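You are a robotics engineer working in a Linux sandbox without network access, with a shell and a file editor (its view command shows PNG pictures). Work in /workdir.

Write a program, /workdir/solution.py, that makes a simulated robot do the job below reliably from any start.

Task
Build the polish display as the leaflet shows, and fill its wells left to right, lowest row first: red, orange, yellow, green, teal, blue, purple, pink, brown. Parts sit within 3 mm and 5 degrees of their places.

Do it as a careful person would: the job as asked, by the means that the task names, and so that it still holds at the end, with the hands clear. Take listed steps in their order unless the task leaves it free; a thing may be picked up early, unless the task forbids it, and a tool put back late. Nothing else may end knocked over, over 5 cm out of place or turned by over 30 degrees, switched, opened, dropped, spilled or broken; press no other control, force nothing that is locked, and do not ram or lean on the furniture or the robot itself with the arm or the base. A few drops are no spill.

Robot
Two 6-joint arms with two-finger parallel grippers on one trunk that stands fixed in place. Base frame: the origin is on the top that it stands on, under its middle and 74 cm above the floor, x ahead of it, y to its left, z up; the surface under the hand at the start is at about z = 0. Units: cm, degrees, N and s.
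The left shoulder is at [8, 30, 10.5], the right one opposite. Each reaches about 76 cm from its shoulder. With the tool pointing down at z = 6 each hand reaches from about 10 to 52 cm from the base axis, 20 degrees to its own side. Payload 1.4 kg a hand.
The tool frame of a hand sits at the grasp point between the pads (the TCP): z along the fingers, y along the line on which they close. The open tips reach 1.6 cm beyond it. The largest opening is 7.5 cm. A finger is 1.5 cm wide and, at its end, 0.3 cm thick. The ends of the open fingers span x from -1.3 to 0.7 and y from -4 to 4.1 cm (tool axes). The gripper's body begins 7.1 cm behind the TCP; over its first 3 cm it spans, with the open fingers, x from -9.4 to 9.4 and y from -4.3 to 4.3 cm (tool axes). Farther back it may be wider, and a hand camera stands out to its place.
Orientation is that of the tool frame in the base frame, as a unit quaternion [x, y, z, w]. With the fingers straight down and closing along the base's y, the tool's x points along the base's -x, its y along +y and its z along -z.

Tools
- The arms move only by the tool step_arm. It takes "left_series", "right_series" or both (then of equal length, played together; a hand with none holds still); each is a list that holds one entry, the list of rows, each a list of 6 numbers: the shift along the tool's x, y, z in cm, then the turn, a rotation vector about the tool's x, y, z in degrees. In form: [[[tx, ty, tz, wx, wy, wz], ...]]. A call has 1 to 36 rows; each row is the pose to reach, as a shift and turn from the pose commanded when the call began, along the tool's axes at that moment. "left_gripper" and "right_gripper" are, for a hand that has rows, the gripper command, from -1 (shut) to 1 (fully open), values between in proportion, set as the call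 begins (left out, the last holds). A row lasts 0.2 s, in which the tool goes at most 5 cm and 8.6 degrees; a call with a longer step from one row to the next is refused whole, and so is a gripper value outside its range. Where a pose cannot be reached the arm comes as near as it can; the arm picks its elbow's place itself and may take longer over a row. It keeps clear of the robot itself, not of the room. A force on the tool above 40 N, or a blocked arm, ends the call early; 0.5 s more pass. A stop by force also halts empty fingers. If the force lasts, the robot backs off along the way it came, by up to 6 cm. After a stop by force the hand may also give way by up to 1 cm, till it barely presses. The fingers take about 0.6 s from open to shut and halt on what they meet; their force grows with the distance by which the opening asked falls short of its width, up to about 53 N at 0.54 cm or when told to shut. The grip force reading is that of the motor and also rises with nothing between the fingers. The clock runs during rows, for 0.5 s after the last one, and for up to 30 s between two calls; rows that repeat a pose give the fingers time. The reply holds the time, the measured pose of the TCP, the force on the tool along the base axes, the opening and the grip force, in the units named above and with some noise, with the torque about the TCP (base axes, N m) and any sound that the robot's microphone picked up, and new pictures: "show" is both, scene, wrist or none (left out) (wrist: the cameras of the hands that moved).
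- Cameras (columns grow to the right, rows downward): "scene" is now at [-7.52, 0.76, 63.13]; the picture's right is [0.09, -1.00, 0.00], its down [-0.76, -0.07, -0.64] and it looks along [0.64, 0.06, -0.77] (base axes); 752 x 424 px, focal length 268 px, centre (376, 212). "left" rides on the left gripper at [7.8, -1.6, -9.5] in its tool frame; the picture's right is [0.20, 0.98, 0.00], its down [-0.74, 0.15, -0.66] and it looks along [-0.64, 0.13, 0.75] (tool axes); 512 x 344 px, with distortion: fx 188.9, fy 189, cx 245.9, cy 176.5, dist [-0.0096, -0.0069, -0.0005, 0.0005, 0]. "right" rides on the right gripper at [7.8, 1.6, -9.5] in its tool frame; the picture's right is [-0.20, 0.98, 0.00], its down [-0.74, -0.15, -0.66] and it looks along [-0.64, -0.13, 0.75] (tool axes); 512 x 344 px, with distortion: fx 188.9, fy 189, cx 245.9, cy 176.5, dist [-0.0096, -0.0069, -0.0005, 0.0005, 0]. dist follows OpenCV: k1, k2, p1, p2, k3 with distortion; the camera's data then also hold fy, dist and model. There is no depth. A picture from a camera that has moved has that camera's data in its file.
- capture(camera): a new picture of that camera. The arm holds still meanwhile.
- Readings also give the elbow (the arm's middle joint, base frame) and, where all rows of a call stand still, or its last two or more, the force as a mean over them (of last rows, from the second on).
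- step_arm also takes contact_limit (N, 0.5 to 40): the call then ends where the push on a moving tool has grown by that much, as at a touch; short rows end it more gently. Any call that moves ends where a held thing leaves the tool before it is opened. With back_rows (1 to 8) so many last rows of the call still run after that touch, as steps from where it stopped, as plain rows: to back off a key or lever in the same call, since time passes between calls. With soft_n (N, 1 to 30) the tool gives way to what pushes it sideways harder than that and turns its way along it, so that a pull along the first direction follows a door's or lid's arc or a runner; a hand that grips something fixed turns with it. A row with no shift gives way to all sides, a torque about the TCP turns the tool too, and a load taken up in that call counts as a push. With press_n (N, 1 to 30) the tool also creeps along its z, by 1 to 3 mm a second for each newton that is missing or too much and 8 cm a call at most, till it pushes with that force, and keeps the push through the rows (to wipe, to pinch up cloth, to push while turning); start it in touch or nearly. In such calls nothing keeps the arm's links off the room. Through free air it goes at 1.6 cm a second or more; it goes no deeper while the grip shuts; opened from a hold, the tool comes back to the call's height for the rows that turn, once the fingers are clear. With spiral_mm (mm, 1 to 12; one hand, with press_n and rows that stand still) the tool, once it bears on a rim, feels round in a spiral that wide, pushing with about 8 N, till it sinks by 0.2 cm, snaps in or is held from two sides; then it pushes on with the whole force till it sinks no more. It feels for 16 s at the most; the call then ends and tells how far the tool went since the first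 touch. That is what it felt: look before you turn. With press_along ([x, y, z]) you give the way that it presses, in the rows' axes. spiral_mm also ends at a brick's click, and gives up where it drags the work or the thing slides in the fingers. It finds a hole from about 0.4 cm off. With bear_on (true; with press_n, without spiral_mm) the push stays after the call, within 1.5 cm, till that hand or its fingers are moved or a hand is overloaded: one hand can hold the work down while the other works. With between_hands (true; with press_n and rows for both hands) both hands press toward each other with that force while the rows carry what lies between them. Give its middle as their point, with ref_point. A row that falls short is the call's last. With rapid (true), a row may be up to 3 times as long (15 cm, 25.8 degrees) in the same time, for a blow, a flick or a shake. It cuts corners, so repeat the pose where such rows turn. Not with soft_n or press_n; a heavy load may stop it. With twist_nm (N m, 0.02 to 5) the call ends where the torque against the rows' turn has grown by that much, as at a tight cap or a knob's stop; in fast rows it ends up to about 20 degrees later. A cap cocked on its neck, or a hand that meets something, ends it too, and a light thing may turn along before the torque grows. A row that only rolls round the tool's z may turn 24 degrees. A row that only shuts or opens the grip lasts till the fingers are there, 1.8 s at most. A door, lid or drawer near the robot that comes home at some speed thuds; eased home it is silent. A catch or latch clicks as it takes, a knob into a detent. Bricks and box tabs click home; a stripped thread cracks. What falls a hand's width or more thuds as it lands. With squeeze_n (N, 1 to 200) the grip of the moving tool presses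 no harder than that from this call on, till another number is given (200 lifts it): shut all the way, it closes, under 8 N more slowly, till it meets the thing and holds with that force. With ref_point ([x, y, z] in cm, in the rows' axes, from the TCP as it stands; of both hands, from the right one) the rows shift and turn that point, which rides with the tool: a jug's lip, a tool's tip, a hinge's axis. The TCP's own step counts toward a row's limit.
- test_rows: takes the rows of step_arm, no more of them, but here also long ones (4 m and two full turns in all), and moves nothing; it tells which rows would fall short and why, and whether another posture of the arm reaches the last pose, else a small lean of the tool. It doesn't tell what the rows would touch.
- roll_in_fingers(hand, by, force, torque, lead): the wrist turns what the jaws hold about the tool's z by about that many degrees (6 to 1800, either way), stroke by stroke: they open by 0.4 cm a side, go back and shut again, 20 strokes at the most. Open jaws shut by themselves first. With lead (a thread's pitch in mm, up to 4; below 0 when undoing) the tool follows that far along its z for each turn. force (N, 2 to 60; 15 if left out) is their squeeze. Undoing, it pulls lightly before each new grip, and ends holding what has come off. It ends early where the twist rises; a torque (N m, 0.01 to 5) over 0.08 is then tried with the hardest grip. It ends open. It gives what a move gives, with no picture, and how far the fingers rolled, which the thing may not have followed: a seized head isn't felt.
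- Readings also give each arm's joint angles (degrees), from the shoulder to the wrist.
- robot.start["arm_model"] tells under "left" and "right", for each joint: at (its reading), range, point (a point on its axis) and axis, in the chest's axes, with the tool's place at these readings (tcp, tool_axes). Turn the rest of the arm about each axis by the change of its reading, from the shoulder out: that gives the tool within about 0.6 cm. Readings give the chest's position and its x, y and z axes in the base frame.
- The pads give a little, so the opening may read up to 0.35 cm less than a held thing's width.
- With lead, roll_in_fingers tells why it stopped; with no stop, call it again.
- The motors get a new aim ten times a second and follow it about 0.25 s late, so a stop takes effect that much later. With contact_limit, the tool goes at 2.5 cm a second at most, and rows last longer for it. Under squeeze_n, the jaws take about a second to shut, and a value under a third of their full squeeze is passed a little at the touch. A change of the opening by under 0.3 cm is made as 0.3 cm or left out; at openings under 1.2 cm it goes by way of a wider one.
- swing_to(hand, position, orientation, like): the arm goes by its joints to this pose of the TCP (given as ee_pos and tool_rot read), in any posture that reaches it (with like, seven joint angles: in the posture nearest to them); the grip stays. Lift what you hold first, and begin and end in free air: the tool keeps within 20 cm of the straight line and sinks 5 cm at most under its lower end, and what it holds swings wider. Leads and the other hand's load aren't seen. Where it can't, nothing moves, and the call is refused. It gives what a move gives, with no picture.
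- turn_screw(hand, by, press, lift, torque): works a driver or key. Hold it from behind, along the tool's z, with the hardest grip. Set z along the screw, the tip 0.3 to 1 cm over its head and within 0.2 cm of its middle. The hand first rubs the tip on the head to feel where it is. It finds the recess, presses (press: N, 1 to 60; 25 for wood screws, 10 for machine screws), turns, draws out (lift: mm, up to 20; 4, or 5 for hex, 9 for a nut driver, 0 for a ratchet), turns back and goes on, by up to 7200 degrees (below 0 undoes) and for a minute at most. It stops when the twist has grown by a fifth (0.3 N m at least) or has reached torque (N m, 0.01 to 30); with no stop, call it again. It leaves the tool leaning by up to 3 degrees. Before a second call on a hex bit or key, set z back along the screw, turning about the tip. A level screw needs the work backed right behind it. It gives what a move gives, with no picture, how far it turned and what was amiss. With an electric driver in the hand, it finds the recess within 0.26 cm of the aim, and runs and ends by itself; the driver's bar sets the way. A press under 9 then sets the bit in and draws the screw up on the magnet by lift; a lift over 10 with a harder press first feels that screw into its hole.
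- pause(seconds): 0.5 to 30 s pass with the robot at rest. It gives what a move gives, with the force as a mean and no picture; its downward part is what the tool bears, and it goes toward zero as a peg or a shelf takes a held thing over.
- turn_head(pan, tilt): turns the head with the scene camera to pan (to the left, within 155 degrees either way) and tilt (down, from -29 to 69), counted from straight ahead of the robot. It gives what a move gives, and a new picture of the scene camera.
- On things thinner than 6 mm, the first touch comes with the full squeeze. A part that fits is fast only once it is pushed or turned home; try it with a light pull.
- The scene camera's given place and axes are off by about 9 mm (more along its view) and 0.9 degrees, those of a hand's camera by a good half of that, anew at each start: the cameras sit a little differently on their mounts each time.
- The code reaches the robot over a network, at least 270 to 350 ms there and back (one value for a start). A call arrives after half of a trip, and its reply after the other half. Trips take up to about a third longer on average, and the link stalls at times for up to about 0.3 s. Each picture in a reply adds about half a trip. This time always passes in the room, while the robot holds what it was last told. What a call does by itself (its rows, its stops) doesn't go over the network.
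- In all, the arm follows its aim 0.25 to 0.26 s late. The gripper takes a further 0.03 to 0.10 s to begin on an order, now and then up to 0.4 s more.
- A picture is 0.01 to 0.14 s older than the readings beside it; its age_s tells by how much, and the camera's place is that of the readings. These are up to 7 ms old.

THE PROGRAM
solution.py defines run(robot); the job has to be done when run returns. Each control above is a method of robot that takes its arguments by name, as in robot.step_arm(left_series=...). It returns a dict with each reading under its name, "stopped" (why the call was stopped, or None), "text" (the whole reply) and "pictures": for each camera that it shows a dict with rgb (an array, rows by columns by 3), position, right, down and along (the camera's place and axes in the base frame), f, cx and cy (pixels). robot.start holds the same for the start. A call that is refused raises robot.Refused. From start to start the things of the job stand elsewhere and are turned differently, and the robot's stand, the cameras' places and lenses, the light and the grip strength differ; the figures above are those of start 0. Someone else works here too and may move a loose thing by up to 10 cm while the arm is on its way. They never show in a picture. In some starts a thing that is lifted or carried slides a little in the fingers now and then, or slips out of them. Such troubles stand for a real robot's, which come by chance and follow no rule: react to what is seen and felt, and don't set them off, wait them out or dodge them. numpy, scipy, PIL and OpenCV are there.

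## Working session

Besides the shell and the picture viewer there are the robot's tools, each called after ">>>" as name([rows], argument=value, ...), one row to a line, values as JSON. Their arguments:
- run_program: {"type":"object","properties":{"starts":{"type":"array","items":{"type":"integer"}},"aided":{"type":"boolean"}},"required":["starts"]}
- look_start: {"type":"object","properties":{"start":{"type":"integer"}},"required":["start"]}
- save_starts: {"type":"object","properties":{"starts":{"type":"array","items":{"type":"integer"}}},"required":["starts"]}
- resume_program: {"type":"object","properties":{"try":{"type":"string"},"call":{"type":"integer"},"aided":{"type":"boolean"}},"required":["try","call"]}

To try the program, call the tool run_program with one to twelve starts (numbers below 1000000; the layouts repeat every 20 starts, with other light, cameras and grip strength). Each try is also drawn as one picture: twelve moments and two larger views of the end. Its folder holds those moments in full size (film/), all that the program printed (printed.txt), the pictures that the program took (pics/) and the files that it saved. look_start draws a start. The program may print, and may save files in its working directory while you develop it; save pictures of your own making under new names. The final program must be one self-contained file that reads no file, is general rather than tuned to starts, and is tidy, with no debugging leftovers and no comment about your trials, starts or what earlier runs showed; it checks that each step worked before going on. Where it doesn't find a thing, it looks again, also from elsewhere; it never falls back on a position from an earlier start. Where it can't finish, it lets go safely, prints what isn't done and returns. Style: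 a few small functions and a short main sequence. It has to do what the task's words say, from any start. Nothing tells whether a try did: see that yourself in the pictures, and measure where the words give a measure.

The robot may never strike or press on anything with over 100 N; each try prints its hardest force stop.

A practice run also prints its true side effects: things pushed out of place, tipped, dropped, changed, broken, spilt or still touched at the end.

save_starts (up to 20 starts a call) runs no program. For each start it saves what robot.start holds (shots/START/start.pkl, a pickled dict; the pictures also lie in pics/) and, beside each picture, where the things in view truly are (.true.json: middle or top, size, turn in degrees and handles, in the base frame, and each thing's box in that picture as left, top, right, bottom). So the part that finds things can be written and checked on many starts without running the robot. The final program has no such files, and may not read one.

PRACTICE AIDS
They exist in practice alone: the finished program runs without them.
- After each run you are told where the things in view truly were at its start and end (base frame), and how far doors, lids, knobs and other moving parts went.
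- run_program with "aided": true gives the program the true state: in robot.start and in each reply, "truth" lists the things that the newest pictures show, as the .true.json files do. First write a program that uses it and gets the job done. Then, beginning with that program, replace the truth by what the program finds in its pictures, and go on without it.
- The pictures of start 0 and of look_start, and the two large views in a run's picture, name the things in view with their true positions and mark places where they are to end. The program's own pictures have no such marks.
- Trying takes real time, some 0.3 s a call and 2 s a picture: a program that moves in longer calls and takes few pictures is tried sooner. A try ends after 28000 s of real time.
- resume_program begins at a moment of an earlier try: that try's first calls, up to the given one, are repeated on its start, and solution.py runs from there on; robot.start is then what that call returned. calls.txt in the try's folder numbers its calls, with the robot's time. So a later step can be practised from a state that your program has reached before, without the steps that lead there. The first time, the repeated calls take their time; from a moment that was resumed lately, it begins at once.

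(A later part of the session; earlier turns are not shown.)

```bash
cd /workdir; cat dev/src/65_grips.py dev/src/70_skills.py
```

```text
# ---------------------------------------------------------------- choosing grips

APPROACH = shift(z=-np.array([0, .9, 1.8, 2.7, 3.5, 4.7, 6, 7.5, 9]))  # the way between a grip and its stand-off


def within_reach(arm, series, needed):
    """Series of tool poses, each cut short, after the needed ones, where the arm reaches no farther."""
    for k in range(needed, series.shape[-3]):
        reached = arm.joint_room(arm.solve(series[..., k, :, :])) > 5
        series[..., k, :, :] = np.where(reached[..., None, None], series[..., k, :, :], series[..., k - 1, :, :])
    return series


def approach(arm, tools):
    return within_reach(arm, tools[..., None, :, :] @ APPROACH, 5)


def lift(arm, tools, heights=(2.6, 4)):
    """Poses above the tools; close to the arm's base they also lie farther out, away from the upper arm."""
    out = (tools - arm.stand.pose())[..., None, :3, 3] * (1, 1, 0)
    steps = np.array(heights)[:, None] * (Z + .5 * unit(out) * (norm(out, axis=-1, keepdims=True) < 12))
    return within_reach(arm, shift(*np.moveaxis(steps, -1, 0)) @ tools[..., None, :, :], 1)


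def strain(arm, tools, openings, solids, least=.15, degrees=3.):
    """The cost of candidates, each a series of tool poses; infinite where one is out of reach or has too little room."""
    joints = arm.solve(tools)
    openings, slack = np.broadcast_to(openings, joints.shape[:2]), arm.joint_room(joints).min(1)
    room = np.where(slack > degrees, 1.5, -9.)
    for k in range(tools.shape[1]):
        ok = room > least
        if ok.any():
            room[ok] = np.minimum(room[ok], room_at(arm, joints[ok, k], solids, openings[ok, k], enough=1.5))
    twist = ((joints[:, 0, 4:] / 80) ** 2).sum(1)
    return np.where(room > least, .6 / np.maximum(room - least + .3, .3) + 8 / np.maximum(slack, 3) + twist, np.inf)


def picking_costs(arm, thing, grips, gap):
    tools, openings = thing.pose() @ grips['pose'], grips['width'] + 2 * gap
    way = approach(arm, tools)
    cost = strain(arm, way, openings[:, None], obstacles(arm, floor=min(TRAY_TOP, thing.lowest()) + .1), gap - .55)
    ok = cost < np.inf
    cost[ok] += strain(arm, lift(arm, tools[ok]), grips['width'][ok, None], obstacles(arm, [thing]), gap - .55) / 4
    # Better a long approach, and fingers that stay above the trays.
    cost -= 3 * clearance(hand_bodies(tools, openings, arm.side), planes(corners(box(400, 400, (-9, TRAY_TOP))))[None], .4)
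    return cost + 3 - .2 * norm(way[:, -1, :3, 3] - tools[:, :3, 3], axis=1) + grips['carrying']


def inserting_costs(arm, thing, grips, seat, allowance=0.):
    """The cost of putting a thing on its seat, for each grip and each of its ways in."""
    own = clearance(hand_bodies(grips['pose'], grips['width'] + 2 * RELEASE_GAP, arm.side), thing.shape.planes)
    ways = arm.world.foot.pose() @ seat @ thing.kind.ways
    cost = np.full((len(grips), len(ways)), np.inf)
    grip, way = np.nonzero(np.tile((own > .15 - allowance) & (grips['inserting'] < np.inf), (len(ways), 1)).T)
    for k in range(ways.shape[1]):
        reached = arm.joint_room(arm.solve(ways[way, k] @ grips['pose'][grip])) > 3 - 10 * allowance
        grip, way = grip[reached], way[reached]
    keys = ways[way] @ grips['pose'][grip, None]
    tools = np.concatenate([approach(arm, keys[:, -1]), keys[:, thing.kind.stops], lift(arm, keys[:, 0], (0, 1.5))], 1)
    widths = grips['width'][grip, None] + 2 * RELEASE_GAP * (np.arange(tools.shape[1]) < len(APPROACH))
    cost[grip, way] = strain(arm, tools, widths, obstacles(arm, [thing]), thing.kind.room - allowance, 3 - 10 * allowance)
    if thing.kind is HEADERS:
        # The arm is stiffer at the end near its wrist, so that end should dip first.
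        cost[grip, way] += .3 * ((keys[:, 1] - keys[:, -1]) @ inv(TOOL))[:, 2, 3]
    return cost + grips['inserting'][:, None]


def find_handover(giver, held, thing, costs):
    """Where the giver, with the grip held, can pass a thing to the other hand in one of the cheapest of its grips.
    Gives the giver's joint angles and the other hand's grip."""
    world, taker = giver.world, giver.world.other(giver)
    order = np.argsort(costs)[:min(300, np.isfinite(costs).sum())]
    grips, costs, room = thing.kind.grips[order], costs[order], 1.5
    for back, retreat in ((0, 0), (2, 0), (4.5, 0), (9, 0), (0, 2), (0, 4.5)) if len(order) else ():
        bodies = hand_bodies(held['pose'] @ shift(z=-retreat), held['width'] + (2 * FINGER_GAP if back == 0 else 0), giver.side)
        solids = np.vstack([body.planes @ inv(T) for body, T in bodies] + [thing.shape.planes] * (retreat == 0))
        bodies = hand_bodies(grips['pose'] @ shift(z=-back), grips['width'] + (2 * FINGER_GAP if retreat == 0 else 0), taker.side)
        room = np.minimum(room, clearance(bodies, solids, 1.5))
    fits = room > (.2 if giver.held else .35)
    if not np.any(fits) or not len(order):
        return None
    grips, costs = grips[fits][:60], (costs + .6 / np.maximum(room, .1))[fits][:60]
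    tools = shift(*RANDOM.uniform((16, -14, 12), (40, 14, 34), (5000, 3)).T)
    tools[:, :3, :3] = Rotation.from_quat(RANDOM.normal(size=(5000, 4))).as_matrix()
    tools = tools[giver.joint_room(giver.solve(tools)) > 8][:500]
    places = tools @ inv(held['pose'])
    slack = np.minimum(taker.joint_room(taker.solve(places[:, None] @ grips['pose'])), giver.joint_room(giver.solve(tools))[:, None])
    total = np.where(slack > 8, costs + 10 / np.maximum(slack, 8) + .04 * tools[:, 2:3, 3], np.inf)
    total[clearance([(thing.shape, places)], world.solids([thing])) < 2.9] = np.inf
    best = np.argsort(total, axis=None)[:min(400, np.isfinite(total).sum())]
    where, which = np.unravel_index(best, total.shape)
    takes, widths = places[where, None] @ grips['pose'][which, None] @ APPROACH, grips['width'][which, None] + 2 * FINGER_GAP
    free = strain(giver, tools[where, None] @ APPROACH[::4], held['width'] + 2 * FINGER_GAP, world.solids([thing]), 1.4)
    free += strain(taker, takes, widths, world.solids([thing]), 1.4)
    for k in np.flatnonzero(free < np.inf)[:40]:
        joints = giver.solve(tools[where[k]])
        if strain(taker, takes[k:k + 1], widths[k], giver.solids(joints, held['width']), .3)[0] < np.inf:
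            return joints, grips[which[k]]
    return None


def plan_handover(giver, held, thing, inserting, twice=True):
    """A handover after which the thing can be put in, or else can be handed back so that it can."""
    taker = giver.world.other(giver)
    plan = find_handover(giver, held, thing, inserting[taker])
    for _ in range(6 if twice and not plan else 0):
        via = find_handover(giver, held, thing, thing.kind.grips['carrying'] + RANDOM.uniform(0, 4, len(thing.kind.grips)))
        if via and find_handover(taker, via[1], thing, inserting[giver]):
            return via
    return plan


def inserting_table(world, thing, seat):
    return {arm: inserting_costs(arm, thing, thing.kind.grips, seat).min(1) for arm in world.arms}


def plan_pick(world, thing, seat, gap=FINGER_GAP):
    """The arm and the grip with which to pick a thing up, where it can the same that put it in; None if no grip fits."""
    grips, inserting = thing.kind.grips.copy(), inserting_table(world, thing, seat)
    picking = np.array([picking_costs(arm, thing, grips, gap) for arm in world.arms])
    grips['gap'] = gap
    picking += RANDOM.uniform(0, .05 + thing.misses, picking.shape)
    total = picking + [inserting[arm] for arm in world.arms]
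    if total.min() < np.inf:
        side, index = np.unravel_index(total.argmin(), total.shape)
        return world.arms[side], grips[index]
    best = np.argsort(picking, axis=None)[:np.isfinite(picking).sum()]
    for twice, candidates in ((False, best[:150]), (True, best[:30:3])):
        for side, index in zip(*np.unravel_index(candidates, picking.shape)):
            if plan_handover(world.arms[side], grips[index], thing, inserting, twice):
                return world.arms[side], grips[index]
    return None


def find_blocker(world, thing, seat, gap):
    """A loose bottle that has to go before a grip fits a thing; None if there is none."""
    bottles = [other for other in world.found() if other.kind is BOTTLES and other.seat is None and other is not thing]
    before, blocker = world.filter.save(), None
    for bottle in sorted(bottles, key=lambda other: norm(other.middle() - thing.middle()))[:5]:
        bottle.local = NOWHERE
        if plan_pick(world, thing, seat, gap):
            blocker = bottle
            break
    world.filter.restore(before)
    return blocker


# ---------------------------------------------------------------- handling the parts

def creep(arm, tool, thing, least):
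    """Takes the open hand straight to a pose at a thing, if the way is free, and stops at a touch."""
    joints = arm.solve(np.array(between(arm.pose(), tool)))
    solids = surroundings(arm, min(TRAY_TOP, thing.lowest()))
    room = room_at(arm, np.vstack([arm.true_joints(), joints]), solids, arm.opening)
    if arm.joint_room(joints).min() < 0 or room.min() < min(room[0] - .1, least):
        raise Trouble(f'that grip no longer fits the {thing.name}')
    arm.play(joints, contact_limit=12)


def close_in(arm, thing, grip):
    """Brings the open fingers round a thing, checking on the way that it is still there, and shuts them."""
    world, way = arm.world, arm.solve(approach(arm, thing.pose() @ grip['pose']))
    is_held = thing.parent in world.arms
    make_way(world.other(arm), np.vstack([arm.solids(joints) for joints in way[::4]]))
    travel(arm, way[-1], grip['width'] + 2 * grip['gap'])
    stand_off = arm.pose()
    try:
        for step in range(5):
            share, count = world.look(world.arms if is_held else [arm], thing)
            if share < (.35 if step < 2 else .2) and count > 30 and not is_held:
                world.lose(thing)
                raise Trouble(f'the {thing.name} is not where it was')
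            tool = thing.pose() @ grip['pose']
            if step == 4 or apart(arm.pose(), tool)[0] < .15:
                break
            creep(arm, tool @ APPROACH[0 if step else 4], thing, grip['gap'] - .8)
        if apart(arm.pose(), tool)[0] > .5:
            raise Trouble(f'the fingers met something at the {thing.name}')
        arm.set_opening(0)
        if not -.45 < arm.opening - grip['width'] < .25:
            arm.set_opening(max(arm.opening, grip['width']) + 2 * grip['gap'])
            raise Trouble(f'the fingers missed the {thing.name}')
    except Trouble:
        arm.move(stand_off)
        raise


def lift_off(arm):
    """Lifts the held thing; if it is cocked on the display it is levelled first, or it would jam and take other parts along."""
    thing, tool = arm.held, arm.pose()
    tilt = np.cross(thing.pose()[:3, 2], Z)
    if thing.lowest() > FOOT_TOP and thing.pose()[2, 2] > .98:
        level = about(thing.middle(), to_pose(np.r_[0, 0, 10 * norm(tilt), tilt])) @ tool
        if arm.joint_room(arm.solve(level)) > 0:
            arm.follow(between(tool, level, .3, 1), pressing=arm.pressing)
    if not arm.move(lift(arm, arm.pose(), (2, 2.7, 4))[-1]):
        raise Trouble(f'the {thing.name} is stuck')


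def pick(thing, arm, grip):
    close_in(arm, thing, grip)
    if thing.kind is PANELS and thing.pose()[2, 2] > .9 and not thing.tumbled:
        arm.world.furniture.append(planes(apply(thing.pose(), corners(RACK))))
    arm.hold(thing, grip)
    lift_off(arm)


def let_go(arm, room):
    arm.release()
    arm.set_opening(arm.grip['width'] + 2 * room)
    arm.move(approach(arm, arm.pose())[-1])


def put_down(arm, n=8000):
    """Sets the held thing on a free spot, as near to the front of the foot and as upright as the grip allows."""
    world, thing = arm.world, arm.held
    (x, y), slant = RANDOM.normal(size=(2, n)) * ((4,), (10,)), np.maximum(RANDOM.uniform(-90, 60, n), 0)
    rests = np.array(thing.kind.rests)[RANDOM.integers(len(thing.kind.rests), size=n)]
    yaws = turn(Z, RANDOM.uniform(0, 360, (2, n)))
    places = world.foot.pose() @ shift(x - 18, y) @ yaws[0] @ turn(X, slant) @ yaws[1] @ rests
    places[:, 2, 3] -= apply(places, np.vstack([corners(b) for b in thing.shape.boxes]))[..., 2].min(1)
    tools = places @ inv(thing.local)
    cost = strain(arm, np.concatenate([approach(arm, tools), lift(arm, tools)], 1), arm.opening + 2 * FINGER_GAP, obstacles(arm, floor=0), 0)
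    cost[clearance([(thing.shape, places)], obstacles(arm, floor=-9)) < 1] = np.inf
    best = (cost + .3 * np.hypot(x, y) + slant + 20 * (slant > 0) - 5 * places[:, 2, 2]).argmin()
    if cost[best] == np.inf:
        raise Trouble(f'no room to put the {thing.name} down')
    travel(world.other(arm), REST[-arm.side])
    travel(arm, arm.solve(lift(arm, tools[best])[-1]))
    world.look([arm], thing)
    arm.move(shift(z=-.2) @ places[best] @ inv(thing.local), contact_limit=10)
    thing.loosen(spread(.2, 2))
    let_go(arm, FINGER_GAP)
    if slant[best]:
        world.lose(thing)


def hole_darkness(arm, underside, n=60000):
    """Shows a face of the held bar to the head's camera; tells by what share it is darker where the holes would be than
    beside them, or None if it can't be shown."""
    world, thing, eye = arm.world, arm.held, arm.world.head.pose()[:3, 3]
    spots = apply(underside, [[(0, y + off, 0) for off in np.arange(-2, 2.1, .2)] for y in (-SLOT_Y, SLOT_Y)])
    joints = RANDOM.uniform(JOINT_LOW, JOINT_HIGH, (n, 6))
    faces = arm.frames(joints)[6] @ thing.local @ underside
    facing = (unit(faces[:, :3, 3] - eye) * faces[:, :3, 2]).sum(1)
    joints = joints[(facing > .75) & (norm(faces[:, :3, 3] - (24, 0, 28), axis=1) < 20) & (arm.joint_room(joints) > 5)]
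    joints = joints[room_at(arm, joints, obstacles(arm), arm.opening, load_of(arm)) > 2.9]

    def in_view(q):
        points = apply(arm.frames(q)[6] @ thing.local, spots)
        return points[~hidden(eye, points.reshape(-1, 3), grown(arm.solids(q), .3)).reshape(2, -1).any(1)]

    if not len(joints):
        return None
    travel(world.other(arm), REST[-arm.side])
    travel(arm, max(joints, key=lambda q: len(in_view(q)) - norm(q - arm.true_joints()) / 200))
    x, y, _ = thing.middle() - eye
    picture, points = overview(world, np.arctan2(y, x) / DEG), in_view(arm.true_joints())
    if not len(points):
        return None
    light = sample(picture.rgb.max(2), picture.project(apply(inv(picture.camera.pose()), points)))
    return 1 - (light[:, 4:-4] / np.minimum(light[:, :-8], light[:, 8:])).min(1).mean()


def find_underside(arm):
    """Finds out which way up a bar is held that may have tumbled."""
    thing, scores = arm.held, []
    rolls = about(thing.shape.middle, turn(Y, LIKE_ROLLS[thing.kind]))
    for roll in rolls:
        darkness = hole_darkness(arm, roll)
        scores.append(.3 if darkness is None else darkness)
        if scores[-1] > .4:
            break
    roll = rolls[np.argmax(scores)]
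    thing.reset(arm, thing.local @ roll, spread(.15, 1.5))
    arm.grip['pose'], thing.tumbled = inv(roll) @ arm.grip['pose'], False


def hand_over(giver, joints, grip):
    thing, taker = giver.held, giver.world.other(giver)
    make_way(taker, np.vstack([giver.solids(joints), thing.shape.planes @ inv(giver.frames(joints)[6] @ thing.local)]))
    travel(giver, joints)
    close_in(taker, thing, grip)
    taker.hold(thing, grip)
    let_go(giver, FINGER_GAP)


def site(world, seat):
    """Where a seat is now: the display sways a little, so it goes by the parts that carry the seat."""
    seated = world.display()[1:]
    carriers = [thing for thing in seated if thing.kind is SHELVES and norm(thing.seat[[0, 2], 3] - seat[[0, 2], 3]) < 1]
    carriers = carriers or [thing for thing in seated if thing.kind is PANELS and seat[2, 3] > FOOT_TOP]
    offsets = [apply(thing.local @ inv(thing.seat), seat[:3, 3]) - seat[:3, 3] for thing in carriers]
    return world.foot.pose() @ shift(*np.mean(offsets or [(0, 0, 0)], axis=0)) @ seat


def misfit(world, thing, seat):
    """How far a thing's underside is off a seat, sideways and upward, and by how many degrees it is turned."""
    errors = inv(site(world, seat)) @ thing.pose() @ turn(Z, np.arange(0, 360, thing.kind.span))
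    error = errors[errors[:, 0, 0].argmax()]
    base = corners(thing.shape.bounds)[::2]
    moves = apply(error, base) - base
    return norm(moves[:, :2], axis=1).max(), moves[:, 2].max(), apart(error, np.eye(4))[1]


def watch(arm, thing, place, keep_clear):
    """Brings an idle arm's camera to where it sees a thing at a place, and the display."""
    world = arm.world
    marks = sorted(world.display()[1:], key=lambda part: norm(part.middle() - place[:3, 3]))[:2] or [world.foot]
    targets = [(thing.shape, place)] + [(t.shape, t.pose()) for t in marks]
    view = find_view(arm, targets, place[:3, 3], np.vstack([world.solids(marks + [thing]), grown(keep_clear, .5)]))
    if view is not None:
        travel(arm, view)


def line_up(arm, seat, way):
    """Brings the held thing to the beginning of a way into a seat, under the eyes of both hands."""
    world, thing = arm.world, arm.held
    first, dipped, last = site(world, seat) @ way[[0, 1, -1]]
    hover = arm.solve(lift(arm, first @ inv(thing.local), (0, 1.5))[-1])
    swept = np.vstack([arm.solids(hover), arm.solids(arm.solve(last @ inv(thing.local)))])
    make_way(world.other(arm), np.vstack([swept, thing.shape.planes @ inv(first)]))
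    travel(arm, hover)
    watch(world.other(arm), thing, dipped, swept)
    arm.align(spread((.2, .05, .2), (1, 2, 1)))
    for step in range(5):
        world.look(world.arms, thing)
        tool = site(world, seat) @ way[0] @ inv(thing.local)
        if step == 4 or step and apart(arm.pose(), tool)[0] < .13:
            break
        arm.move(tool)


def work_in(arm, seat, way):
    """Presses the held thing along a way into a seat, and looks at it."""
    world, thing = arm.world, arm.held
    nudge = shift(*RANDOM.normal(size=2) * min(.1, .05 * thing.misses))
    keys = site(world, seat) @ nudge @ way @ inv(thing.local)
    arm.follow([T for pair in zip(keys, keys[1:]) for T in between(*pair, .25, 1.5)], pressing=True, contact_limit=25)
    for part in world.display()[1:]:
        part.loosen(spread((0, .1, 0), (.5, 0, 0)) if part.kind is PANELS else spread((0, .15, 0), 0))
    thing.loosen(spread((.15, .03, .15), (1.5, 2.5, 1.5)), arm.pose())
    return world.look(world.arms, thing)[0]


def insert(arm, seat, way):
    """Works the held thing into its seat, and lets go once it is in."""
    world, thing = arm.world, arm.held
    line_up(arm, seat, way)
    work_in(arm, seat, way)
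    sideways, upward, _ = misfit(world, thing, seat)
    if sideways > .8 or upward > .55 + max(0, way[-1, 2, 3]):
        lift_off(arm)
        raise Trouble(f'the {thing.name} did not go in')
    let_go(arm, RELEASE_GAP)
    for part in world.display()[1:]:
        part.reset(world.foot, part.seat, seated_doubt(part))
    confirm(world, thing, seat)


def confirm(world, thing, seat):
    """Checks that a thing sits on its seat, and takes it to be there from now on."""
    thing.reset(world.foot, inv(world.foot.pose()) @ site(world, seat), spread(.06, .4))
    for arm in (None, *world.arms):
        if arm:
            watch(arm, thing, thing.pose(), world.other(arm).solids())
        seen = world.look(world.arms, thing, good=.9)[0] > SEEN
        sideways, upward, degrees = misfit(world, thing, seat)
        if seen and max(sideways, upward) < .28 and degrees < 4:
            thing.seat = seat
            return thing.reset(world.foot, seat, seated_doubt(thing))
    thing.attach(world.ground)
    if not seen:
        world.lose(thing)
    raise Trouble(f'the {thing.name} does not sit right')


def seated_doubt(thing):
    return spread((.03, .03, .02), (.3, .05, .15)) if thing.kind is PANELS else spread((.04, .04 + .005 * thing.seat[2, 3], .02), .3)


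def fetch(world, thing, seat):
    """Picks a thing up, or else a bottle that is in its way."""
    for gap in (FINGER_GAP, TIGHT_GAP):
        plan = plan_pick(world, thing, seat, gap)
        if plan:
            return pick(thing, *plan)
        blocker = find_blocker(world, thing, seat, gap)
        plan = blocker and plan_pick(world, blocker, seat, gap)
        if plan:
            pick(blocker, *plan)
            raise Trouble(f'the {blocker.name} has to make way for the {thing.name}')
    raise Trouble(f'no grip fits the {thing.name}')


def advance(world, thing, seat):
    """Takes the next step toward getting a thing on its seat."""
    for arm in world.arms:
        if arm.held not in (None, thing):
            put_down(arm)
    arm = thing.parent
    if arm not in world.arms:
        fell_home = thing.hint is not None and norm(thing.hint - apply(site(world, seat), thing.shape.middle)) < 1.2
        thing.hint = None
        return confirm(world, thing, seat) if fell_home else fetch(world, thing, seat)
    if thing.tumbled and thing.kind in LIKE_ROLLS:
        return find_underside(arm)
    held = np.array([arm.grip], GRIP)
    held['pose'] = inv(thing.local)
    costs = inserting_costs(arm, thing, held, seat, .2)[0]
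    if costs.min() < np.inf:
        return insert(arm, seat, thing.kind.ways[(costs + RANDOM.uniform(0, thing.misses, len(costs))).argmin()])
    plan = plan_handover(arm, held[0], thing, inserting_table(world, thing, seat))
    if plan:
        return hand_over(arm, *plan)
    put_down(arm)
    raise Trouble(f'that grip cannot bring the {thing.name} to its seat')
```

```bash
cd /workdir; cat dev/src/80_search.py dev/src/90_main.py; cat dev/x_dbg.py
```

```text
# ---------------------------------------------------------------- finding the parts

TABLE = box((2, 66), (-62, 76), 0)


class Evidence:
    """A picture in the tones of a thing, with NaN where the robot or a known thing could be taken for it."""

    def __init__(self, world, picture, thing):
        self.picture, camera = picture, picture.camera.pose()
        self.eye, self.to_camera = camera[:3, 3], inv(camera)
        pixels = np.stack(np.meshgrid(*(np.arange(1., n, 4) for n in picture.size)), -1)
        rays = unit(picture.rays(pixels)) @ camera[:3, :3].T
        ends = self.eye + rays * (self.eye[2] / np.maximum(-rays[:, 2:], .1))
        alike = [t for t in world.found() if t.kind is LEAFLETS or t.tones[0] in TONES or not (thing.tumbled or thing.tones[0] in TONES)]
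        solids = np.vstack([grown(t.solids(), .2) for t in alike] + [picture.robot()])
        covered = np.concatenate([hidden(self.eye, part, solids) for part in np.array_split(ends, 10)]).reshape(pixels.shape[:2])
        mask = cv2.resize(np.where(covered, np.nan, 0), tuple(picture.size), interpolation=cv2.INTER_NEAREST).astype(np.float32)
        mask[[0, -1]] = mask[:, [0, -1]] = np.nan
        self.images = [cv2.GaussianBlur(np.maximum(picture.tone(tone), .25), (0, 0), .8) + mask for tone in thing.tones]
        self.near_tone = cv2.dilate(np.nan_to_num(self.images[0]), np.ones((7, 7))) - (.85 if thing.tones[0] == 'white' else .6)

    def pixels(self, points):
        return self.picture.project(apply(self.to_camera, points))

    def contrast(self, poses, edges, reach):
        """For each pose of a shape, how clearly its tones end at its edges, from -1 to 1, and the share of them in view."""
        place, face1, face2, radius, tone, is_rim = edges[:, :3], edges[:, 6:9], edges[:, 9:12], edges[:, 12:13], edges[:, 13], edges[:, 14:15]
        eyes = np.einsum('nji,nj->ni', poses[:, :3, :3], self.eye - poses[:, :3, 3])
        facing1, facing2 = (eyes @ face.T - (place * face).sum(1) - norm(eyes, axis=1)[:, None] * edges[:, 15] for face in (face1, face2))
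        shows = np.where(is_rim.T, facing1 > 0, facing1 * facing2 < 0)
        out = np.where(is_rim, face2, .75 * (face1 + face2))
        inner, outer = (self.picture.project(apply(self.to_camera @ poses, place + (radius + s * reach) * out)) for s in (-1, 1))
        steps = np.choose(tone.astype(int), [sample(image, inner) - sample(image, outer) for image in self.images])
        total = shows.sum(1) + 1
        return (np.tanh(4 * np.nan_to_num(steps)) * shows).sum(1) / total, (shows & ~np.isnan(steps)).sum(1) / total


def likeliest_pose(world, views, thing, aslant):
    """How well a thing matches the evidence at best, and at which pose: level on the table, or at any slant and height near its hint."""
    kind, edges = thing.kind, thing.shape.marks
    core, taken = thing.shape.balls[:, :3].mean(0, keepdims=True), world.solids([thing], -9)
    rests = np.array(kind.rests if thing.tumbled or kind is BOTTLES else kind.rests[:1])
    yaw, top = (180, TRAY_TOP) if kind.loose else (25, 0)
    ranges = np.array([*TABLE[:2], (0, top), (-yaw, yaw), (0, 0), (0, 0), (0, len(rests))])
    if aslant:
        ranges[:3], ranges[4:6] = box(36, 36, (0, 16)) + thing.hint[:, None] * ((1,), (1,), (0,)), (-45, 45)

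    def poses(guesses):
        x, y, z, about_z, about_x, about_y, rest = guesses.T
        return shift(x, y, z) @ turn(Z, about_z) @ (turn(X, about_x) @ turn(Y, about_y) if aslant else UPRIGHT) @ rests[rest.astype(int)]

    def scores(guesses, reach, count):
        some, places = edges[RANDOM.permutation(len(edges))[:count]], poses(guesses)
        clear, in_view = np.sum([view.contrast(places, some, reach) for view in views], axis=0)
        is_free = distances(apply(places, core)[:, 0], taken).min(0) > .3 if thing.tumbled else 1
        return is_free * clear / (in_view + 1) - .02 * (3 if aslant else (guesses[:, 2] - top / 2) ** 2 + (guesses[:, 6] >= 1))

    batches = []
    for _ in range(100 if aslant else 20 * len(rests) if kind.loose else 8):
        guesses = RANDOM.uniform(*ranges.T, (20000, 7))
        cores = apply(poses(guesses), core)[:, 0]
        votes = np.sum([sample(view.near_tone, view.pixels(cores)) > 0 for view in views], axis=0)
        guesses = guesses[votes >= max(1 + aslant, (votes.max() + 1) // 2)]
        if len(guesses):
            batches.append(guesses[np.argsort(-scores(guesses, .7, 40))[:10 if kind.loose else 30]])
    if not batches:
        return -1, None
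    guesses, sizes = np.vstack(batches), np.ptp(thing.shape.bounds, axis=1)
    tilts = aslant * 2 / np.hypot(sizes[[1, 0]], sizes[2]) / DEG
    scatter = np.linspace(0, 1.5, 30)[:, None] * (1, 1, .5 + aslant / 2, 2 / norm(sizes[:2]) / DEG, *tilts, 0)
    stages = (120, .7, 70), (50, .6, 120), (20, .5, 200), (8, .4, 300), (4, .4, 400)
    for keep, reach, count in [(len(guesses), 0, 200)] + [stage for stage in stages for _ in range(1 + 2 * aslant)]:
        tries = guesses[:keep, None] + RANDOM.normal(size=(30, 7))[:30 if reach else 1] * scatter[:30 if reach else 1] * reach
        if kind is SHELVES and reach:
            tries[:, -2:] = guesses[:keep, None]
            tries[:, -2:, :3] += poses(guesses[:keep])[:, None, :3, 1] * np.array(WELL_Y[::2])[:, None]
        score = scores(tries.reshape(-1, 7), reach or .7, count).reshape(len(tries), -1)
        order = np.argsort(-score.max(1))
        guesses = tries[order, score.argmax(1)[order]]
    return score.max(), poses(guesses)[0]


def detect(world, pictures, thing):
    """Looks for a thing all over some pictures. One picture vouches for a white thing that hasn't tumbled; others need two
    from different sides."""
    views = [Evidence(world, picture, thing) for picture in pictures]
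    _, T, aslant = max(((*likeliest_pose(world, views, thing, aslant), aslant) for aslant in {False, thing.tumbled}), key=lambda best: best[0])
    if T is None:
        return
    middle, witnesses = apply(T, thing.shape.middle), []
    for view in views:
        clear, in_view = np.ravel(view.contrast(T[None], thing.shape.marks, .4))
        if clear > (.5 if thing.kind is SHELVES and not thing.tumbled else .3):
            witnesses.append(view)
    if not witnesses or thing.kind is BOTTLES and bottle_colour([view.picture for view in witnesses], T) != thing.tones[0]:
        return
    if thing.kind is SHELVES and max(view.contrast(T[None], WELL_RIMS, .3)[0][0] for view in witnesses) < .15:
        T = T @ about(thing.shape.middle, DOWN)
    thing.hint, rays = middle, unit(middle - [view.eye for view in witnesses])
    if thing.tones[0] == 'white' and not thing.tumbled or (rays @ rays.T).min() < np.cos(20 * DEG):
        camera, before = witnesses[-1].picture.camera, world.filter.save()
        thing.reset(camera, inv(camera.pose()) @ T, spread(.6, 4 + 3 * aslant))
        thing.attach(world.ground)
        if not aslant:
            loose = thing.kind.loose
            lying = thing.doubt(spread((9, 9, .5 if loose else .05), (*thing.kind.slant, 90)), shift(*middle) @ turn(Z, np.arctan2(-T[0, 1], T[1, 1]) / DEG))
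            world.filter.tie(thing, world.ground, shift(z=TRAY_TOP / 2 * loose - apply(T, thing.shape.balls[:, :3])[:, 2].min()) @ T, lying)
        thing.found = max(world.fit(view.picture, thing, world.edges_in_view(view.picture, thing), thing.tones) for view in witnesses[::-1]) > SEEN
        if not thing.found or world.clashes(thing):
            world.filter.restore(before)


def peer(arm, spot, pictures):
    """Takes a picture of a spot with a hand's camera, from above and from a new side; None if it can't get there."""
    world = arm.world
    joints = viewpoints(arm, spot, 22, 42, 8000)
    joints = joints[room_at(arm, joints, obstacles(arm), arm.opening) > 2.9]
    if arm.held or not len(joints):
        return None
    eyes = (arm.frames(joints)[6] @ CAMERA_MOUNT[arm.side])[:, :3, 3]
    rays, earlier = unit(spot - eyes), unit(spot - [picture.camera.pose()[:3, 3] for picture in pictures])
    order = np.argsort(np.maximum((rays @ earlier.T).max(1), .85) + .4 * rays[:, 2] + norm(joints - REST[arm.side], axis=1) / 1500)
    goal = joints[min(order[:30], key=lambda k: hidden(eyes[k], spot[None], arm.blinds(joints[k], 1.5))[0])]
    try:
        make_way(world.other(arm), arm.solids(goal))
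        travel(arm, goal)
    except Trouble:
        return None
    world.look([arm])
    return world.pictures[arm]


def overview(world, pan):
    """Takes a picture with the head's camera."""
    world.take(world.robot.turn_head(pan=pan, tilt=55))
    world.observe()
    return world.pictures[world.head]


def least_seen(world, pictures):
    """A free spot around the foot that shows in few of the pictures."""
    (x, y, _), things = world.foot.middle(), np.vstack([thing.solids() for thing in world.found()])
    spots = RANDOM.uniform((8, y - 55, 3), (x + 18, y + 45, 3), (150, 3))
    spots = spots[distances(spots, np.vstack([things] + [arm.solids() for arm in world.arms])).min(0) > 1]
    cameras = [picture.camera.pose() for picture in pictures]
    return spots[sum(picture.contains(apply(inv(camera), spots), 15) & ~hidden(camera[:3, 3], spots, np.vstack([things, picture.robot()]))
                     for picture, camera in zip(pictures, cameras)).argmin()]


def search_pictures(world, pictures):
    """Takes pictures from more and more places, mostly of the spots where the missing things seem to be."""
    for arm in world.arms:
        if not arm.held:
            travel(arm, REST[arm.side], min(arm.opening + 1, FULL_OPENING))
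    for pan in (20, -15, 0, 40, -35):
        if len(pictures) < 2 or not world.foot.found:
            yield overview(world, pan)
    if not world.foot.found:
        raise Trouble('the foot is nowhere to be seen')
    for arm in world.arms:
        if not arm.aligned:
            arm.aligned = True
            yield peer(arm, world.foot.middle() + 8 * arm.side * Y, pictures)
    for attempt in range(12):
        hints = [thing.hint for thing in world.things if not thing.found and thing.hint is not None]
        spot = hints[attempt % len(hints)] if hints and attempt % 3 < 2 else least_seen(world, pictures)
        near, far = world.arms[::1 if spot[1] > 0 else -1]
        yield peer(near, spot, pictures) or peer(far, spot, pictures)


def search(world):
    """Looks for the missing things until all are found, or there is nowhere left to look from."""
    pictures, count = [], len(world.filter.blocks)
    try:
        for picture in filter(None, search_pictures(world, pictures)):
            picture.camera = Frame(picture.camera, np.eye(4), spread(0, 0))
            picture.camera.attach(world.ground)
            pictures.append(picture)
            for thing in world.things:
                if not thing.found:
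                    detect(world, pictures[:2] + pictures[2:][-4:], thing)
            if world.found() == world.things:
                break
    finally:
        world.filter.truncate(count)
    world.stale = False
    for thing in world.things:
        if thing.kind.loose and thing.parent is world.ground:
            thing.loosen(spread(.2, 1))


def survey(world):
    """Learns how the hands' cameras sit, lifts the hands out of the way and finds the parts."""
    for arm in world.arms:
        world.calibrate(arm)
    for arm in world.arms:
        arm.move(shift(0, -2 * arm.side, 6) @ arm.pose() @ turn(Y, -20))
    world.surveying = True
    search(world)
    bottles = [thing for thing in world.things if thing.kind is BOTTLES]
    if not all(bottle.found for bottle in bottles):
        # One may have been taken for another.
        for bottle in bottles:
            bottle.found = False
        search(world)
    world.surveying = False


# ---------------------------------------------------------------- the job

TRIES = 8


def list_steps(world):
    """The leaflet's steps in their order, each as the parts that can go on a seat, and that seat on the foot."""
    world.add('leaflet', LEAFLETS, 'white')
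    world.foot = world.add('foot', FEET, 'white')
    panels = [world.add('side panel', PANELS, 'black') for _ in range(2)]
    shelves = [world.add('shelf', SHELVES, 'white') for _ in range(3)]
    rail, *rows, top = (shift(x, 0, SLOT_FLOOR + height) for _, _, height, x, _, _ in STEPS)
    wells = [row @ shift(0, y, WELL_FLOOR) for row in rows for y in WELL_Y]
    return ([(panels, shift(0, y, SLOT_FLOOR)) for y in (SLOT_Y, -SLOT_Y)] + [(shelves, row) for row in rows]
            + [([world.add('rail', RAILS, 'gold')], rail)]
            + [([world.add(colour + ' bottle', BOTTLES, colour, 'gold')], well) for colour, well in zip(COLOURS, wells)]
            + [([world.add('header', HEADERS, 'rose')], top)])


def install(world, things, seat):
    """Gets one of these things on the seat, and tries again after each trouble."""
    troubles = 0
    while not any(thing.seat is seat for thing in things):
        loose = [thing for thing in things if thing.seat is None]
        thing = loose[0]
        try:
            if world.stale or not any(thing.found for thing in loose):
                search(world)
            thing = min(loose, key=lambda t: (not t.found, t.parent not in world.arms, t.middle()[1] + 10 * t.misses - 150 * t.tumbled))
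            if not thing.found:
                raise Trouble(f'the {thing.name} is nowhere to be seen')
            advance(world, thing, seat)
        except (Trouble, world.robot.Refused) as trouble:
            thing.misses, troubles = thing.misses + 1, troubles + 1
            if troubles == TRIES:
                raise Trouble(trouble)
            print(f'Trying again: {trouble}.')


def clear_hands(world):
    for arm in world.arms:
        if arm.held:
            put_down(arm)
    for arm in world.arms:
        travel(arm, REST[arm.side])


def run(robot):
    world = World(robot)
    steps = list_steps(world)
    try:
        survey(world)
        for things, seat in steps:
            install(world, things, seat)
    except (Trouble, robot.Refused) as trouble:
        print(f'Giving up: {trouble}.')
    try:
        clear_hands(world)
    except (Trouble, robot.Refused) as trouble:
        print(f'The hands are not parked: {trouble}.')
    missing = [thing.name for thing in world.things if thing.kind.loose and thing.seat is None]
    print('Not in place: ' + ', '.join(missing) + '.' if missing else 'The display is built and filled.')
# ---- dev only: logging, overlays, recording
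import pickle, time
np.set_printoptions(precision=2,suppress=True,linewidth=170)
class Rec:
    """records all replies, so that they can be played again offline"""
    def __init__(s,robot): s.robot=robot; s.start=robot.start; s.Refused=robot.Refused; s.n=0; s.f=open('rec.pkl','wb'); pickle.dump(('start',{},robot.start),s.f); s.truth=robot.start.get('truth') or []; s.last=robot.start
    def __getattr__(s,name):
        def call(**k):
            r=getattr(s.robot,name)(**k); s.n+=1; s.last=r
            if r.get('truth'): s.truth=r['truth']
            if r['stopped']: say('STOP',r['stopped'][:90])
            pickle.dump((name,k,{a:b for a,b in r.items()} if KEEP else None),s.f); return r
        return call
KEEP=True; W=[None]; LOGF=open('log.txt','w'); T0=time.time()
def say(*a,loud=False):
    t='[%d] '%(W[0].robot.n if W[0] else 0)+' '.join(map(str,a)); LOGF.write(t+'\n'); LOGF.flush()
    if loud: print(t)
def tru(thing):
    key={'side panel':'panel'}.get(thing.name,thing.name.split()[0]+(' gel' if thing.kind is BOTTLES else ''))
    c=[t for t in W[0].robot.truth if key in t['name']]
    if not c: return '-'
    m=thing.middle(); t=min(c,key=lambda t:norm(m-t['centre']))
    return 'T%s y%d t%d d%s t%d'%(t['centre'],t['yaw'],t['tilt'],(m-t['centre']).round(2),np.degrees(np.arccos(np.clip(thing.pose()[2,2],-1,1))))
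def st(T): return str((to_step(T)/spread(1,1)).round(2))
_fit=World.fit
def _dfit(self,picture,frame,edges,tones,least=SEEN):
    share=_fit(self,picture,frame,edges,tones,least)
    if len(edges)>=15: picture.__dict__.setdefault('marks',[]).append((getattr(frame,'name','?'),share,frame,edges))
    return share
World.fit=_dfit
def draw(p,name,flip,k=2):
    im=cv2.resize((255*(np.clip(p.rgb[...,::-1],0,255)/255.)**.75).astype(np.uint8),None,fx=k,fy=k,interpolation=cv2.INTER_CUBIC)
    for _,share,frame,edges in {m[2]:m for m in getattr(p,'marks',[])}.values():
        b=p.project(apply(inv(p.camera.pose())@frame.pose(),edges[:,:3]))
        for q in b: cv2.circle(im,tuple(int(round(v*16)) for v in np.clip((q+.5)*k-.5,-9e3,9e3)),10,(0,0,255) if share>SEEN else (255,0,255),-1,cv2.LINE_AA,4)
    if flip: im=cv2.rotate(im,cv2.ROTATE_180)
    cv2.putText(im,name,(5,22),0,.7,(0,200,0),2); cv2.imwrite('d'+name+'.jpg',im,[1,88])
def dump(w):
    for key,p in w.pictures.items():
        draw(p,'%03d_%s'%(w.robot.n,getattr(key,'name','scene')),key is not w.head)
        say('  see',getattr(key,'name','scene'),' '.join('%s %.2f'%(m[0].split()[0][:4],m[1]) for m in getattr(p,'marks',[])))
_look=World.look
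def _dlook(self,arms,target=None,good=.7):
    r=_look(self,arms,target,good); dump(self)
    if target: say('   target',target.name,np.round(r,2),tru(target))
    return r
World.look=_dlook
_wi=World.__init__
def _dwi(self,robot): _wi(self,Rec(robot)); W[0]=self
World.__init__=_dwi
_det=detect
def detect(world,pictures,thing):
    t0=time.time(); _det(world,pictures,thing)
    say('  detect',thing.name,'FOUND '+tru(thing) if thing.found else 'hint %s'%thing.hint,' '.join('%.2f/%.2f'%v for v in getattr(thing,'log',[])),'%.1fs'%(time.time()-t0))
    if thing.found:
        for key,p in world.pictures.items(): draw(p,'%03d_%s'%(world.robot.n,getattr(key,'name','scene')),key is not world.head)
_lp=likeliest_pose
def likeliest_pose(world,views,thing,aslant):
    r=_lp(world,views,thing,aslant)
    if thing.tumbled and r[1] is not None: say('  detect-lp',aslant,'%.2f'%r[0],apply(r[1],thing.shape.middle).round(1),r[1][2,:3].round(2))
    return r
_ov=overview
def overview(world,pan): r=_ov(world,pan); world.surveying or dump(world); return r
def gname(g): G=g['pose']; return '%s%.1f/%d@(%.1f,%.1f,%.1f)'%('' if g['flat'] else 'c',g['width'],round(np.degrees(np.arccos(np.clip(-G[2,2],-1,1)))),*G[:3,3])
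def wrap(name,before,after=None):
    f=globals()[name]
    def g(*a,**k):
        if before: say(name,before(*a,**k))
        t0=time.time()
        try: r=f(*a,**k)
        except Trouble as e: say('  !!',name,e); raise
        if after: say('  ->',name,after(r,*a,**k),'%.0fs'%(time.time()-t0))
        return r
    globals()[name]=g
if 'close_in' in globals():
    wrap('close_in',lambda arm,thing,grip:'%s %s %s'%(arm.name,thing.name,gname(grip)),lambda r,arm,thing,grip:'w %.2f err %s %s'%(arm.opening,st(inv(grip['pose'])@inv(thing.pose())@arm.pose()),tru(thing)))
    wrap('insert',lambda arm,seat,way:'%s %s'%(arm.name,arm.held.name))
    wrap('misfit',None,lambda r,world,thing,seat:'%s %s %s'%(np.round(r,2),st(inv(seat)@inv(world.foot.pose())@thing.pose()),tru(thing)))
    wrap('plan_pick',None,lambda r,*a:r and r[0].name+' '+gname(r[1]))
    wrap('hand_over',lambda giver,joints,grip:'%s %s'%(giver.name,joints.round(0)))
    wrap('hole_darkness',None,lambda r,*a:r); wrap('find_underside',lambda arm:arm.held.name)
    wrap('confirm',None,lambda r,*a:'OK'); wrap('put_down',lambda arm:arm.name)
    def print(*a): say(*a,loud=False); __builtins__['print'](('[%d] '%W[0].robot.n)+' '.join(map(str,a))) if isinstance(__builtins__,dict) else __builtins__.print(('[%d] '%W[0].robot.n)+' '.join(map(str,a)))
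    _run=run
    def run(robot):
        try: _run(robot)
        finally:
            print('seated',sum(t.seat is not None for t in W[0].things),'misses',sum(t.misses for t in W[0].things),'clock',W[0].robot.last.get('clock'),'real %.0f'%(time.time()-T0),'MB',__import__('resource').getrusage(0).ru_maxrss//1024)
            if KEEP: save()
# ---- event script for offline replay of the estimator
import io
EV=[]; DEPTH=[0]
KINDS=dict(LEAFLETS=LEAFLETS,FEET=FEET,PANELS=PANELS,SHELVES=SHELVES,RAILS=RAILS,HEADERS=HEADERS,BOTTLES=BOTTLES)
def objs(w): return [w,w.ground,w.neck,w.head,w.filter,w.robot]+[x for a in w.arms for x in (a,a.stand,a.mount,a.camera)]+w.things
def enc(x):
    w=W[0]
    for i,o in enumerate(objs(w)):
        if o is x: return ('@obj',i)
    for n,k in KINDS.items():
        if x is k: return ('@kind',n)
        if x is k.shape: return ('@shape',n)
    if isinstance(x,Picture): return None
    if isinstance(x,dict): return {a:enc(b) for a,b in x.items() if a not in ('pictures','blocks')}
    if isinstance(x,(list,tuple)): return type(x)(enc(b) for b in x)
    return x.copy() if isinstance(x,(np.ndarray,np.void)) else x
def snapshot(): w=W[0]; EV.append(('snap',w.robot.n,[enc(vars(o)) if o is not w.robot else None for o in objs(w)]))
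def spy(cls,name):
    f=getattr(cls,name)
    def g(self,*a,**k):
        if not DEPTH[0] and W[0] and W[0].things and not W[0].surveying:
            EV.append((name,W[0].robot.n,enc(self),() if name=='take' else enc(a),enc(k),[t.seat for t in W[0].things]))
        DEPTH[0]+=1
        try: return f(self,*a,**k)
        finally: DEPTH[0]-=1
    setattr(cls,name,g)
for c,names in ((World,'take observe lose'),(Arm,'hold align release shake'),(Frame,'loosen reset attach')):
    for n in names.split(): spy(c,n)
_search=search
def search(world):
    say('search'); DEPTH[0]+=1
    try: _search(world)
    finally: DEPTH[0]-=1; snapshot()
def save(): W[0].robot.f.flush(); pickle.dump(EV,open('events.pkl','wb'))
def header_truth(w):
    t=_header_truth(w)
    if not t:
        for a in w.arms:
            if not a.held: travel(a,REST[a.side])
    return t or _header_truth(w)
def _header_truth(w):
    h=w.things[-1]; d=h.middle()-w.neck.place[:3,3]; f=w.__dict__.get('f_') or w.robot.robot.turn_head(pan=0,tilt=10)['pictures']['scene']['f']; w.f_=f
    r=w.robot.robot.turn_head(pan=float(np.degrees(np.arctan2(d[1],d[0]))),tilt=float(np.degrees(np.arctan2(-d[2],norm(d[:2]))-np.arctan(212/f))+4.5))
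    return [t for t in r.get('truth',[]) if 'header' in t['name']]
```

```bash
cd /workdir; cat dev/lg.sh; dev/lg.sh 050_start66 355 490 | cut -c1-220; ls runs/050_start66 | grep -v '^d[0-9]' ; ls runs
```

```text
#!/bin/bash
# lg.sh RUN from to [all]
if [ -z "$4" ]; then F="detect\|  see\|   target"; else F="detect"; fi
grep -v "$F" /workdir/runs/$1/log.txt | awk -F'[][]' -v a=$2 -v b=$3 '$2>=a && $2<=b' | cut -c1-200
[366] STOP stopped in row 19 (right hand): the force on the tool changed by as much as was asked; the
[367]   -> misfit [0.71 2.64 8.28] [ -0.46   0.63   2.39   2.44   8.86 -89.85] T[31.0, 4.5, 12.2] y-178 t39 d[-0.47  0.79  1.45] t8 0s
[369]   !! insert the blue bottle did not go in
[369] Trying again: the blue bottle did not go in.
[369] insert right blue bottle
[381]   -> misfit [0.13 0.69 1.45] [  0.06   0.04   0.64   1.34   0.32 -90.76] T[31.4, 4.0, 11.4] y-179 t33 d[-0.62  1.05  0.53] t1 0s
[383]   !! insert the blue bottle did not go in
[383] Trying again: the blue bottle did not go in.
[383] insert right blue bottle
[391]   -> misfit [0.47 0.55 0.5 ] [  0.07  -0.36   0.54   0.04  -0.07 -90.49] T[31.4, 4.0, 11.4] y-179 t33 d[-0.56  0.71  0.43] t0 0s
[394]   -> misfit [0.04 0.01 0.  ] [-0. -0.  0. -0.  0.  0.] T[31.4, 3.4, 10.5] y-178 t68 d[-0.65  1.67  0.79] t0 0s
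[397]   -> misfit [0.06 0.   0.  ] [ 0. -0.  0. -0. -0. -0.] T[31.4, 3.4, 10.5] y-178 t68 d[-0.65  1.67  0.79] t0 0s
[400]   -> misfit [0.07 0.   0.  ] [ 0. -0.  0. -0. -0.  0.] T[31.4, 3.4, 10.5] y-178 t68 d[-0.65  1.67  0.79] t0 0s
[400]   !! confirm the blue bottle does not sit right
[400]   !! insert the blue bottle does not sit right
[400] Trying again: the blue bottle does not sit right.
[400] search
[406]   -> plan_pick left 2.6/105@(-1.5,0.0,1.1) 2s
[406] close_in left blue bottle 2.6/105@(-1.5,0.0,1.1)
[415]   -> close_in w 2.52 err [-0.06 -0.11 -0.07 -0.27  1.31  0.38] T[31.3, 3.4, 10.5] y-179 t68 d[-0.37  0.4   0.05] t68 9s
[416] hand_over left [-66. -37.  34. -51.   1.  26.]
[418] close_in right blue bottle c1.4/30@(0.0,-0.4,5.5)
[429]   -> close_in w 1.38 err [ 0.03 -0.03  0.03 -0.21 -0.02  0.03] T[19.3, 1.4, 15.1] y-140 t54 d[-0.48  0.3   0.15] t55 17s
[431] insert right blue bottle
[442]   -> misfit [0.3  0.06 2.67] [  0.26   0.02  -0.     1.38  -2.59 -89.66] T[31.3, 4.9, 11.3] y-179 t0 d[-0.31  0.26 -0.02] t2 0s
[445]   -> misfit [ 0.07 -0.01  0.1 ] [ 0.02  0.03 -0.02 -0.09  0.04 -0.  ] T[31.4, 4.9, 11.3] y-179 t0 d[-0.51  0.23 -0.04] t0 0s
[445]   -> confirm OK 1s
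[445]   -> plan_pick left 2.6/45@(0.0,-0.8,3.2) 1s
[445] close_in left purple bottle 2.6/45@(0.0,-0.8,3.2)
[453] STOP stopped in row 4 (left hand): the force on the tool changed by as much as was asked; the c
[455] STOP stopped in row 1 (left hand): the force on the tool changed by as much as was asked; the c
[457] STOP stopped in row 1 (left hand): the force on the tool changed by as much as was asked; the c
[461]   !! close_in the fingers missed the purple bottle
[461] Trying again: the fingers missed the purple bottle.
[461]   -> plan_pick right 2.6/45@(0.8,0.0,3.2) 1s
[461] close_in right purple bottle 2.6/45@(0.8,0.0,3.2)
[471]   !! close_in that grip no longer fits the purple bottle
[471] Trying again: that grip no longer fits the purple bottle.
[471]   -> plan_pick left c1.4/60@(0.0,-0.6,5.3) 1s
[471] close_in left purple bottle c1.4/60@(0.0,-0.6,5.3)
[486]   -> close_in w 1.38 err [ 0.12 -0.03  0.   -1.04  0.27 -0.34] T[30.6, -30.4, 4.0] y-89 t0 d[-0.14  0.3   0.07] t0 12s
[487] insert left purple bottle
calls.txt
events.pkl
film
film.png
log.txt
pics
printed.txt
rec.pkl
solution.py
002_start1
003_start0
004_start0
004_start3
005_start0
006_start0
007_start0
008_start0
009_start0
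010_start0
011_start0
012_start0
013_start0
014_start0
015_start0
016_start0
017_start0
018_start0
019_start0
019_start1
019_start2
019_start3
020_start2
021_start2
022_start10
022_start2
023_start0
024_start0
024_start1
025_start0
025_start1
025_start2
025_start3
026_start4
026_start5
026_start6
026_start7
026_start8
026_start9
027_start9
028_start9
029_start9
030_start9
031_start9
032_start9
033_start9
034_start9
035_start9
036_start9
037_start9
038_start7
039_start13
039_start14
039_start16
039_start18
040_start20
040_start21
040_start23
040_start25
041_start26
041_start30
041_start31
041_start32
042_start26
042_start30
042_start35
042_start37
043_start26
043_start30
043_start35
043_start37
044_start6
045_start6
046_start6
047_start46
047_start6
047_start66
048_start26
048_start50
048_start55
048_start57
049_start106
049_start126
049_start146
049_start26
049_start66
049_start86
050_start55
050_start59
050_start66
050_start86
```

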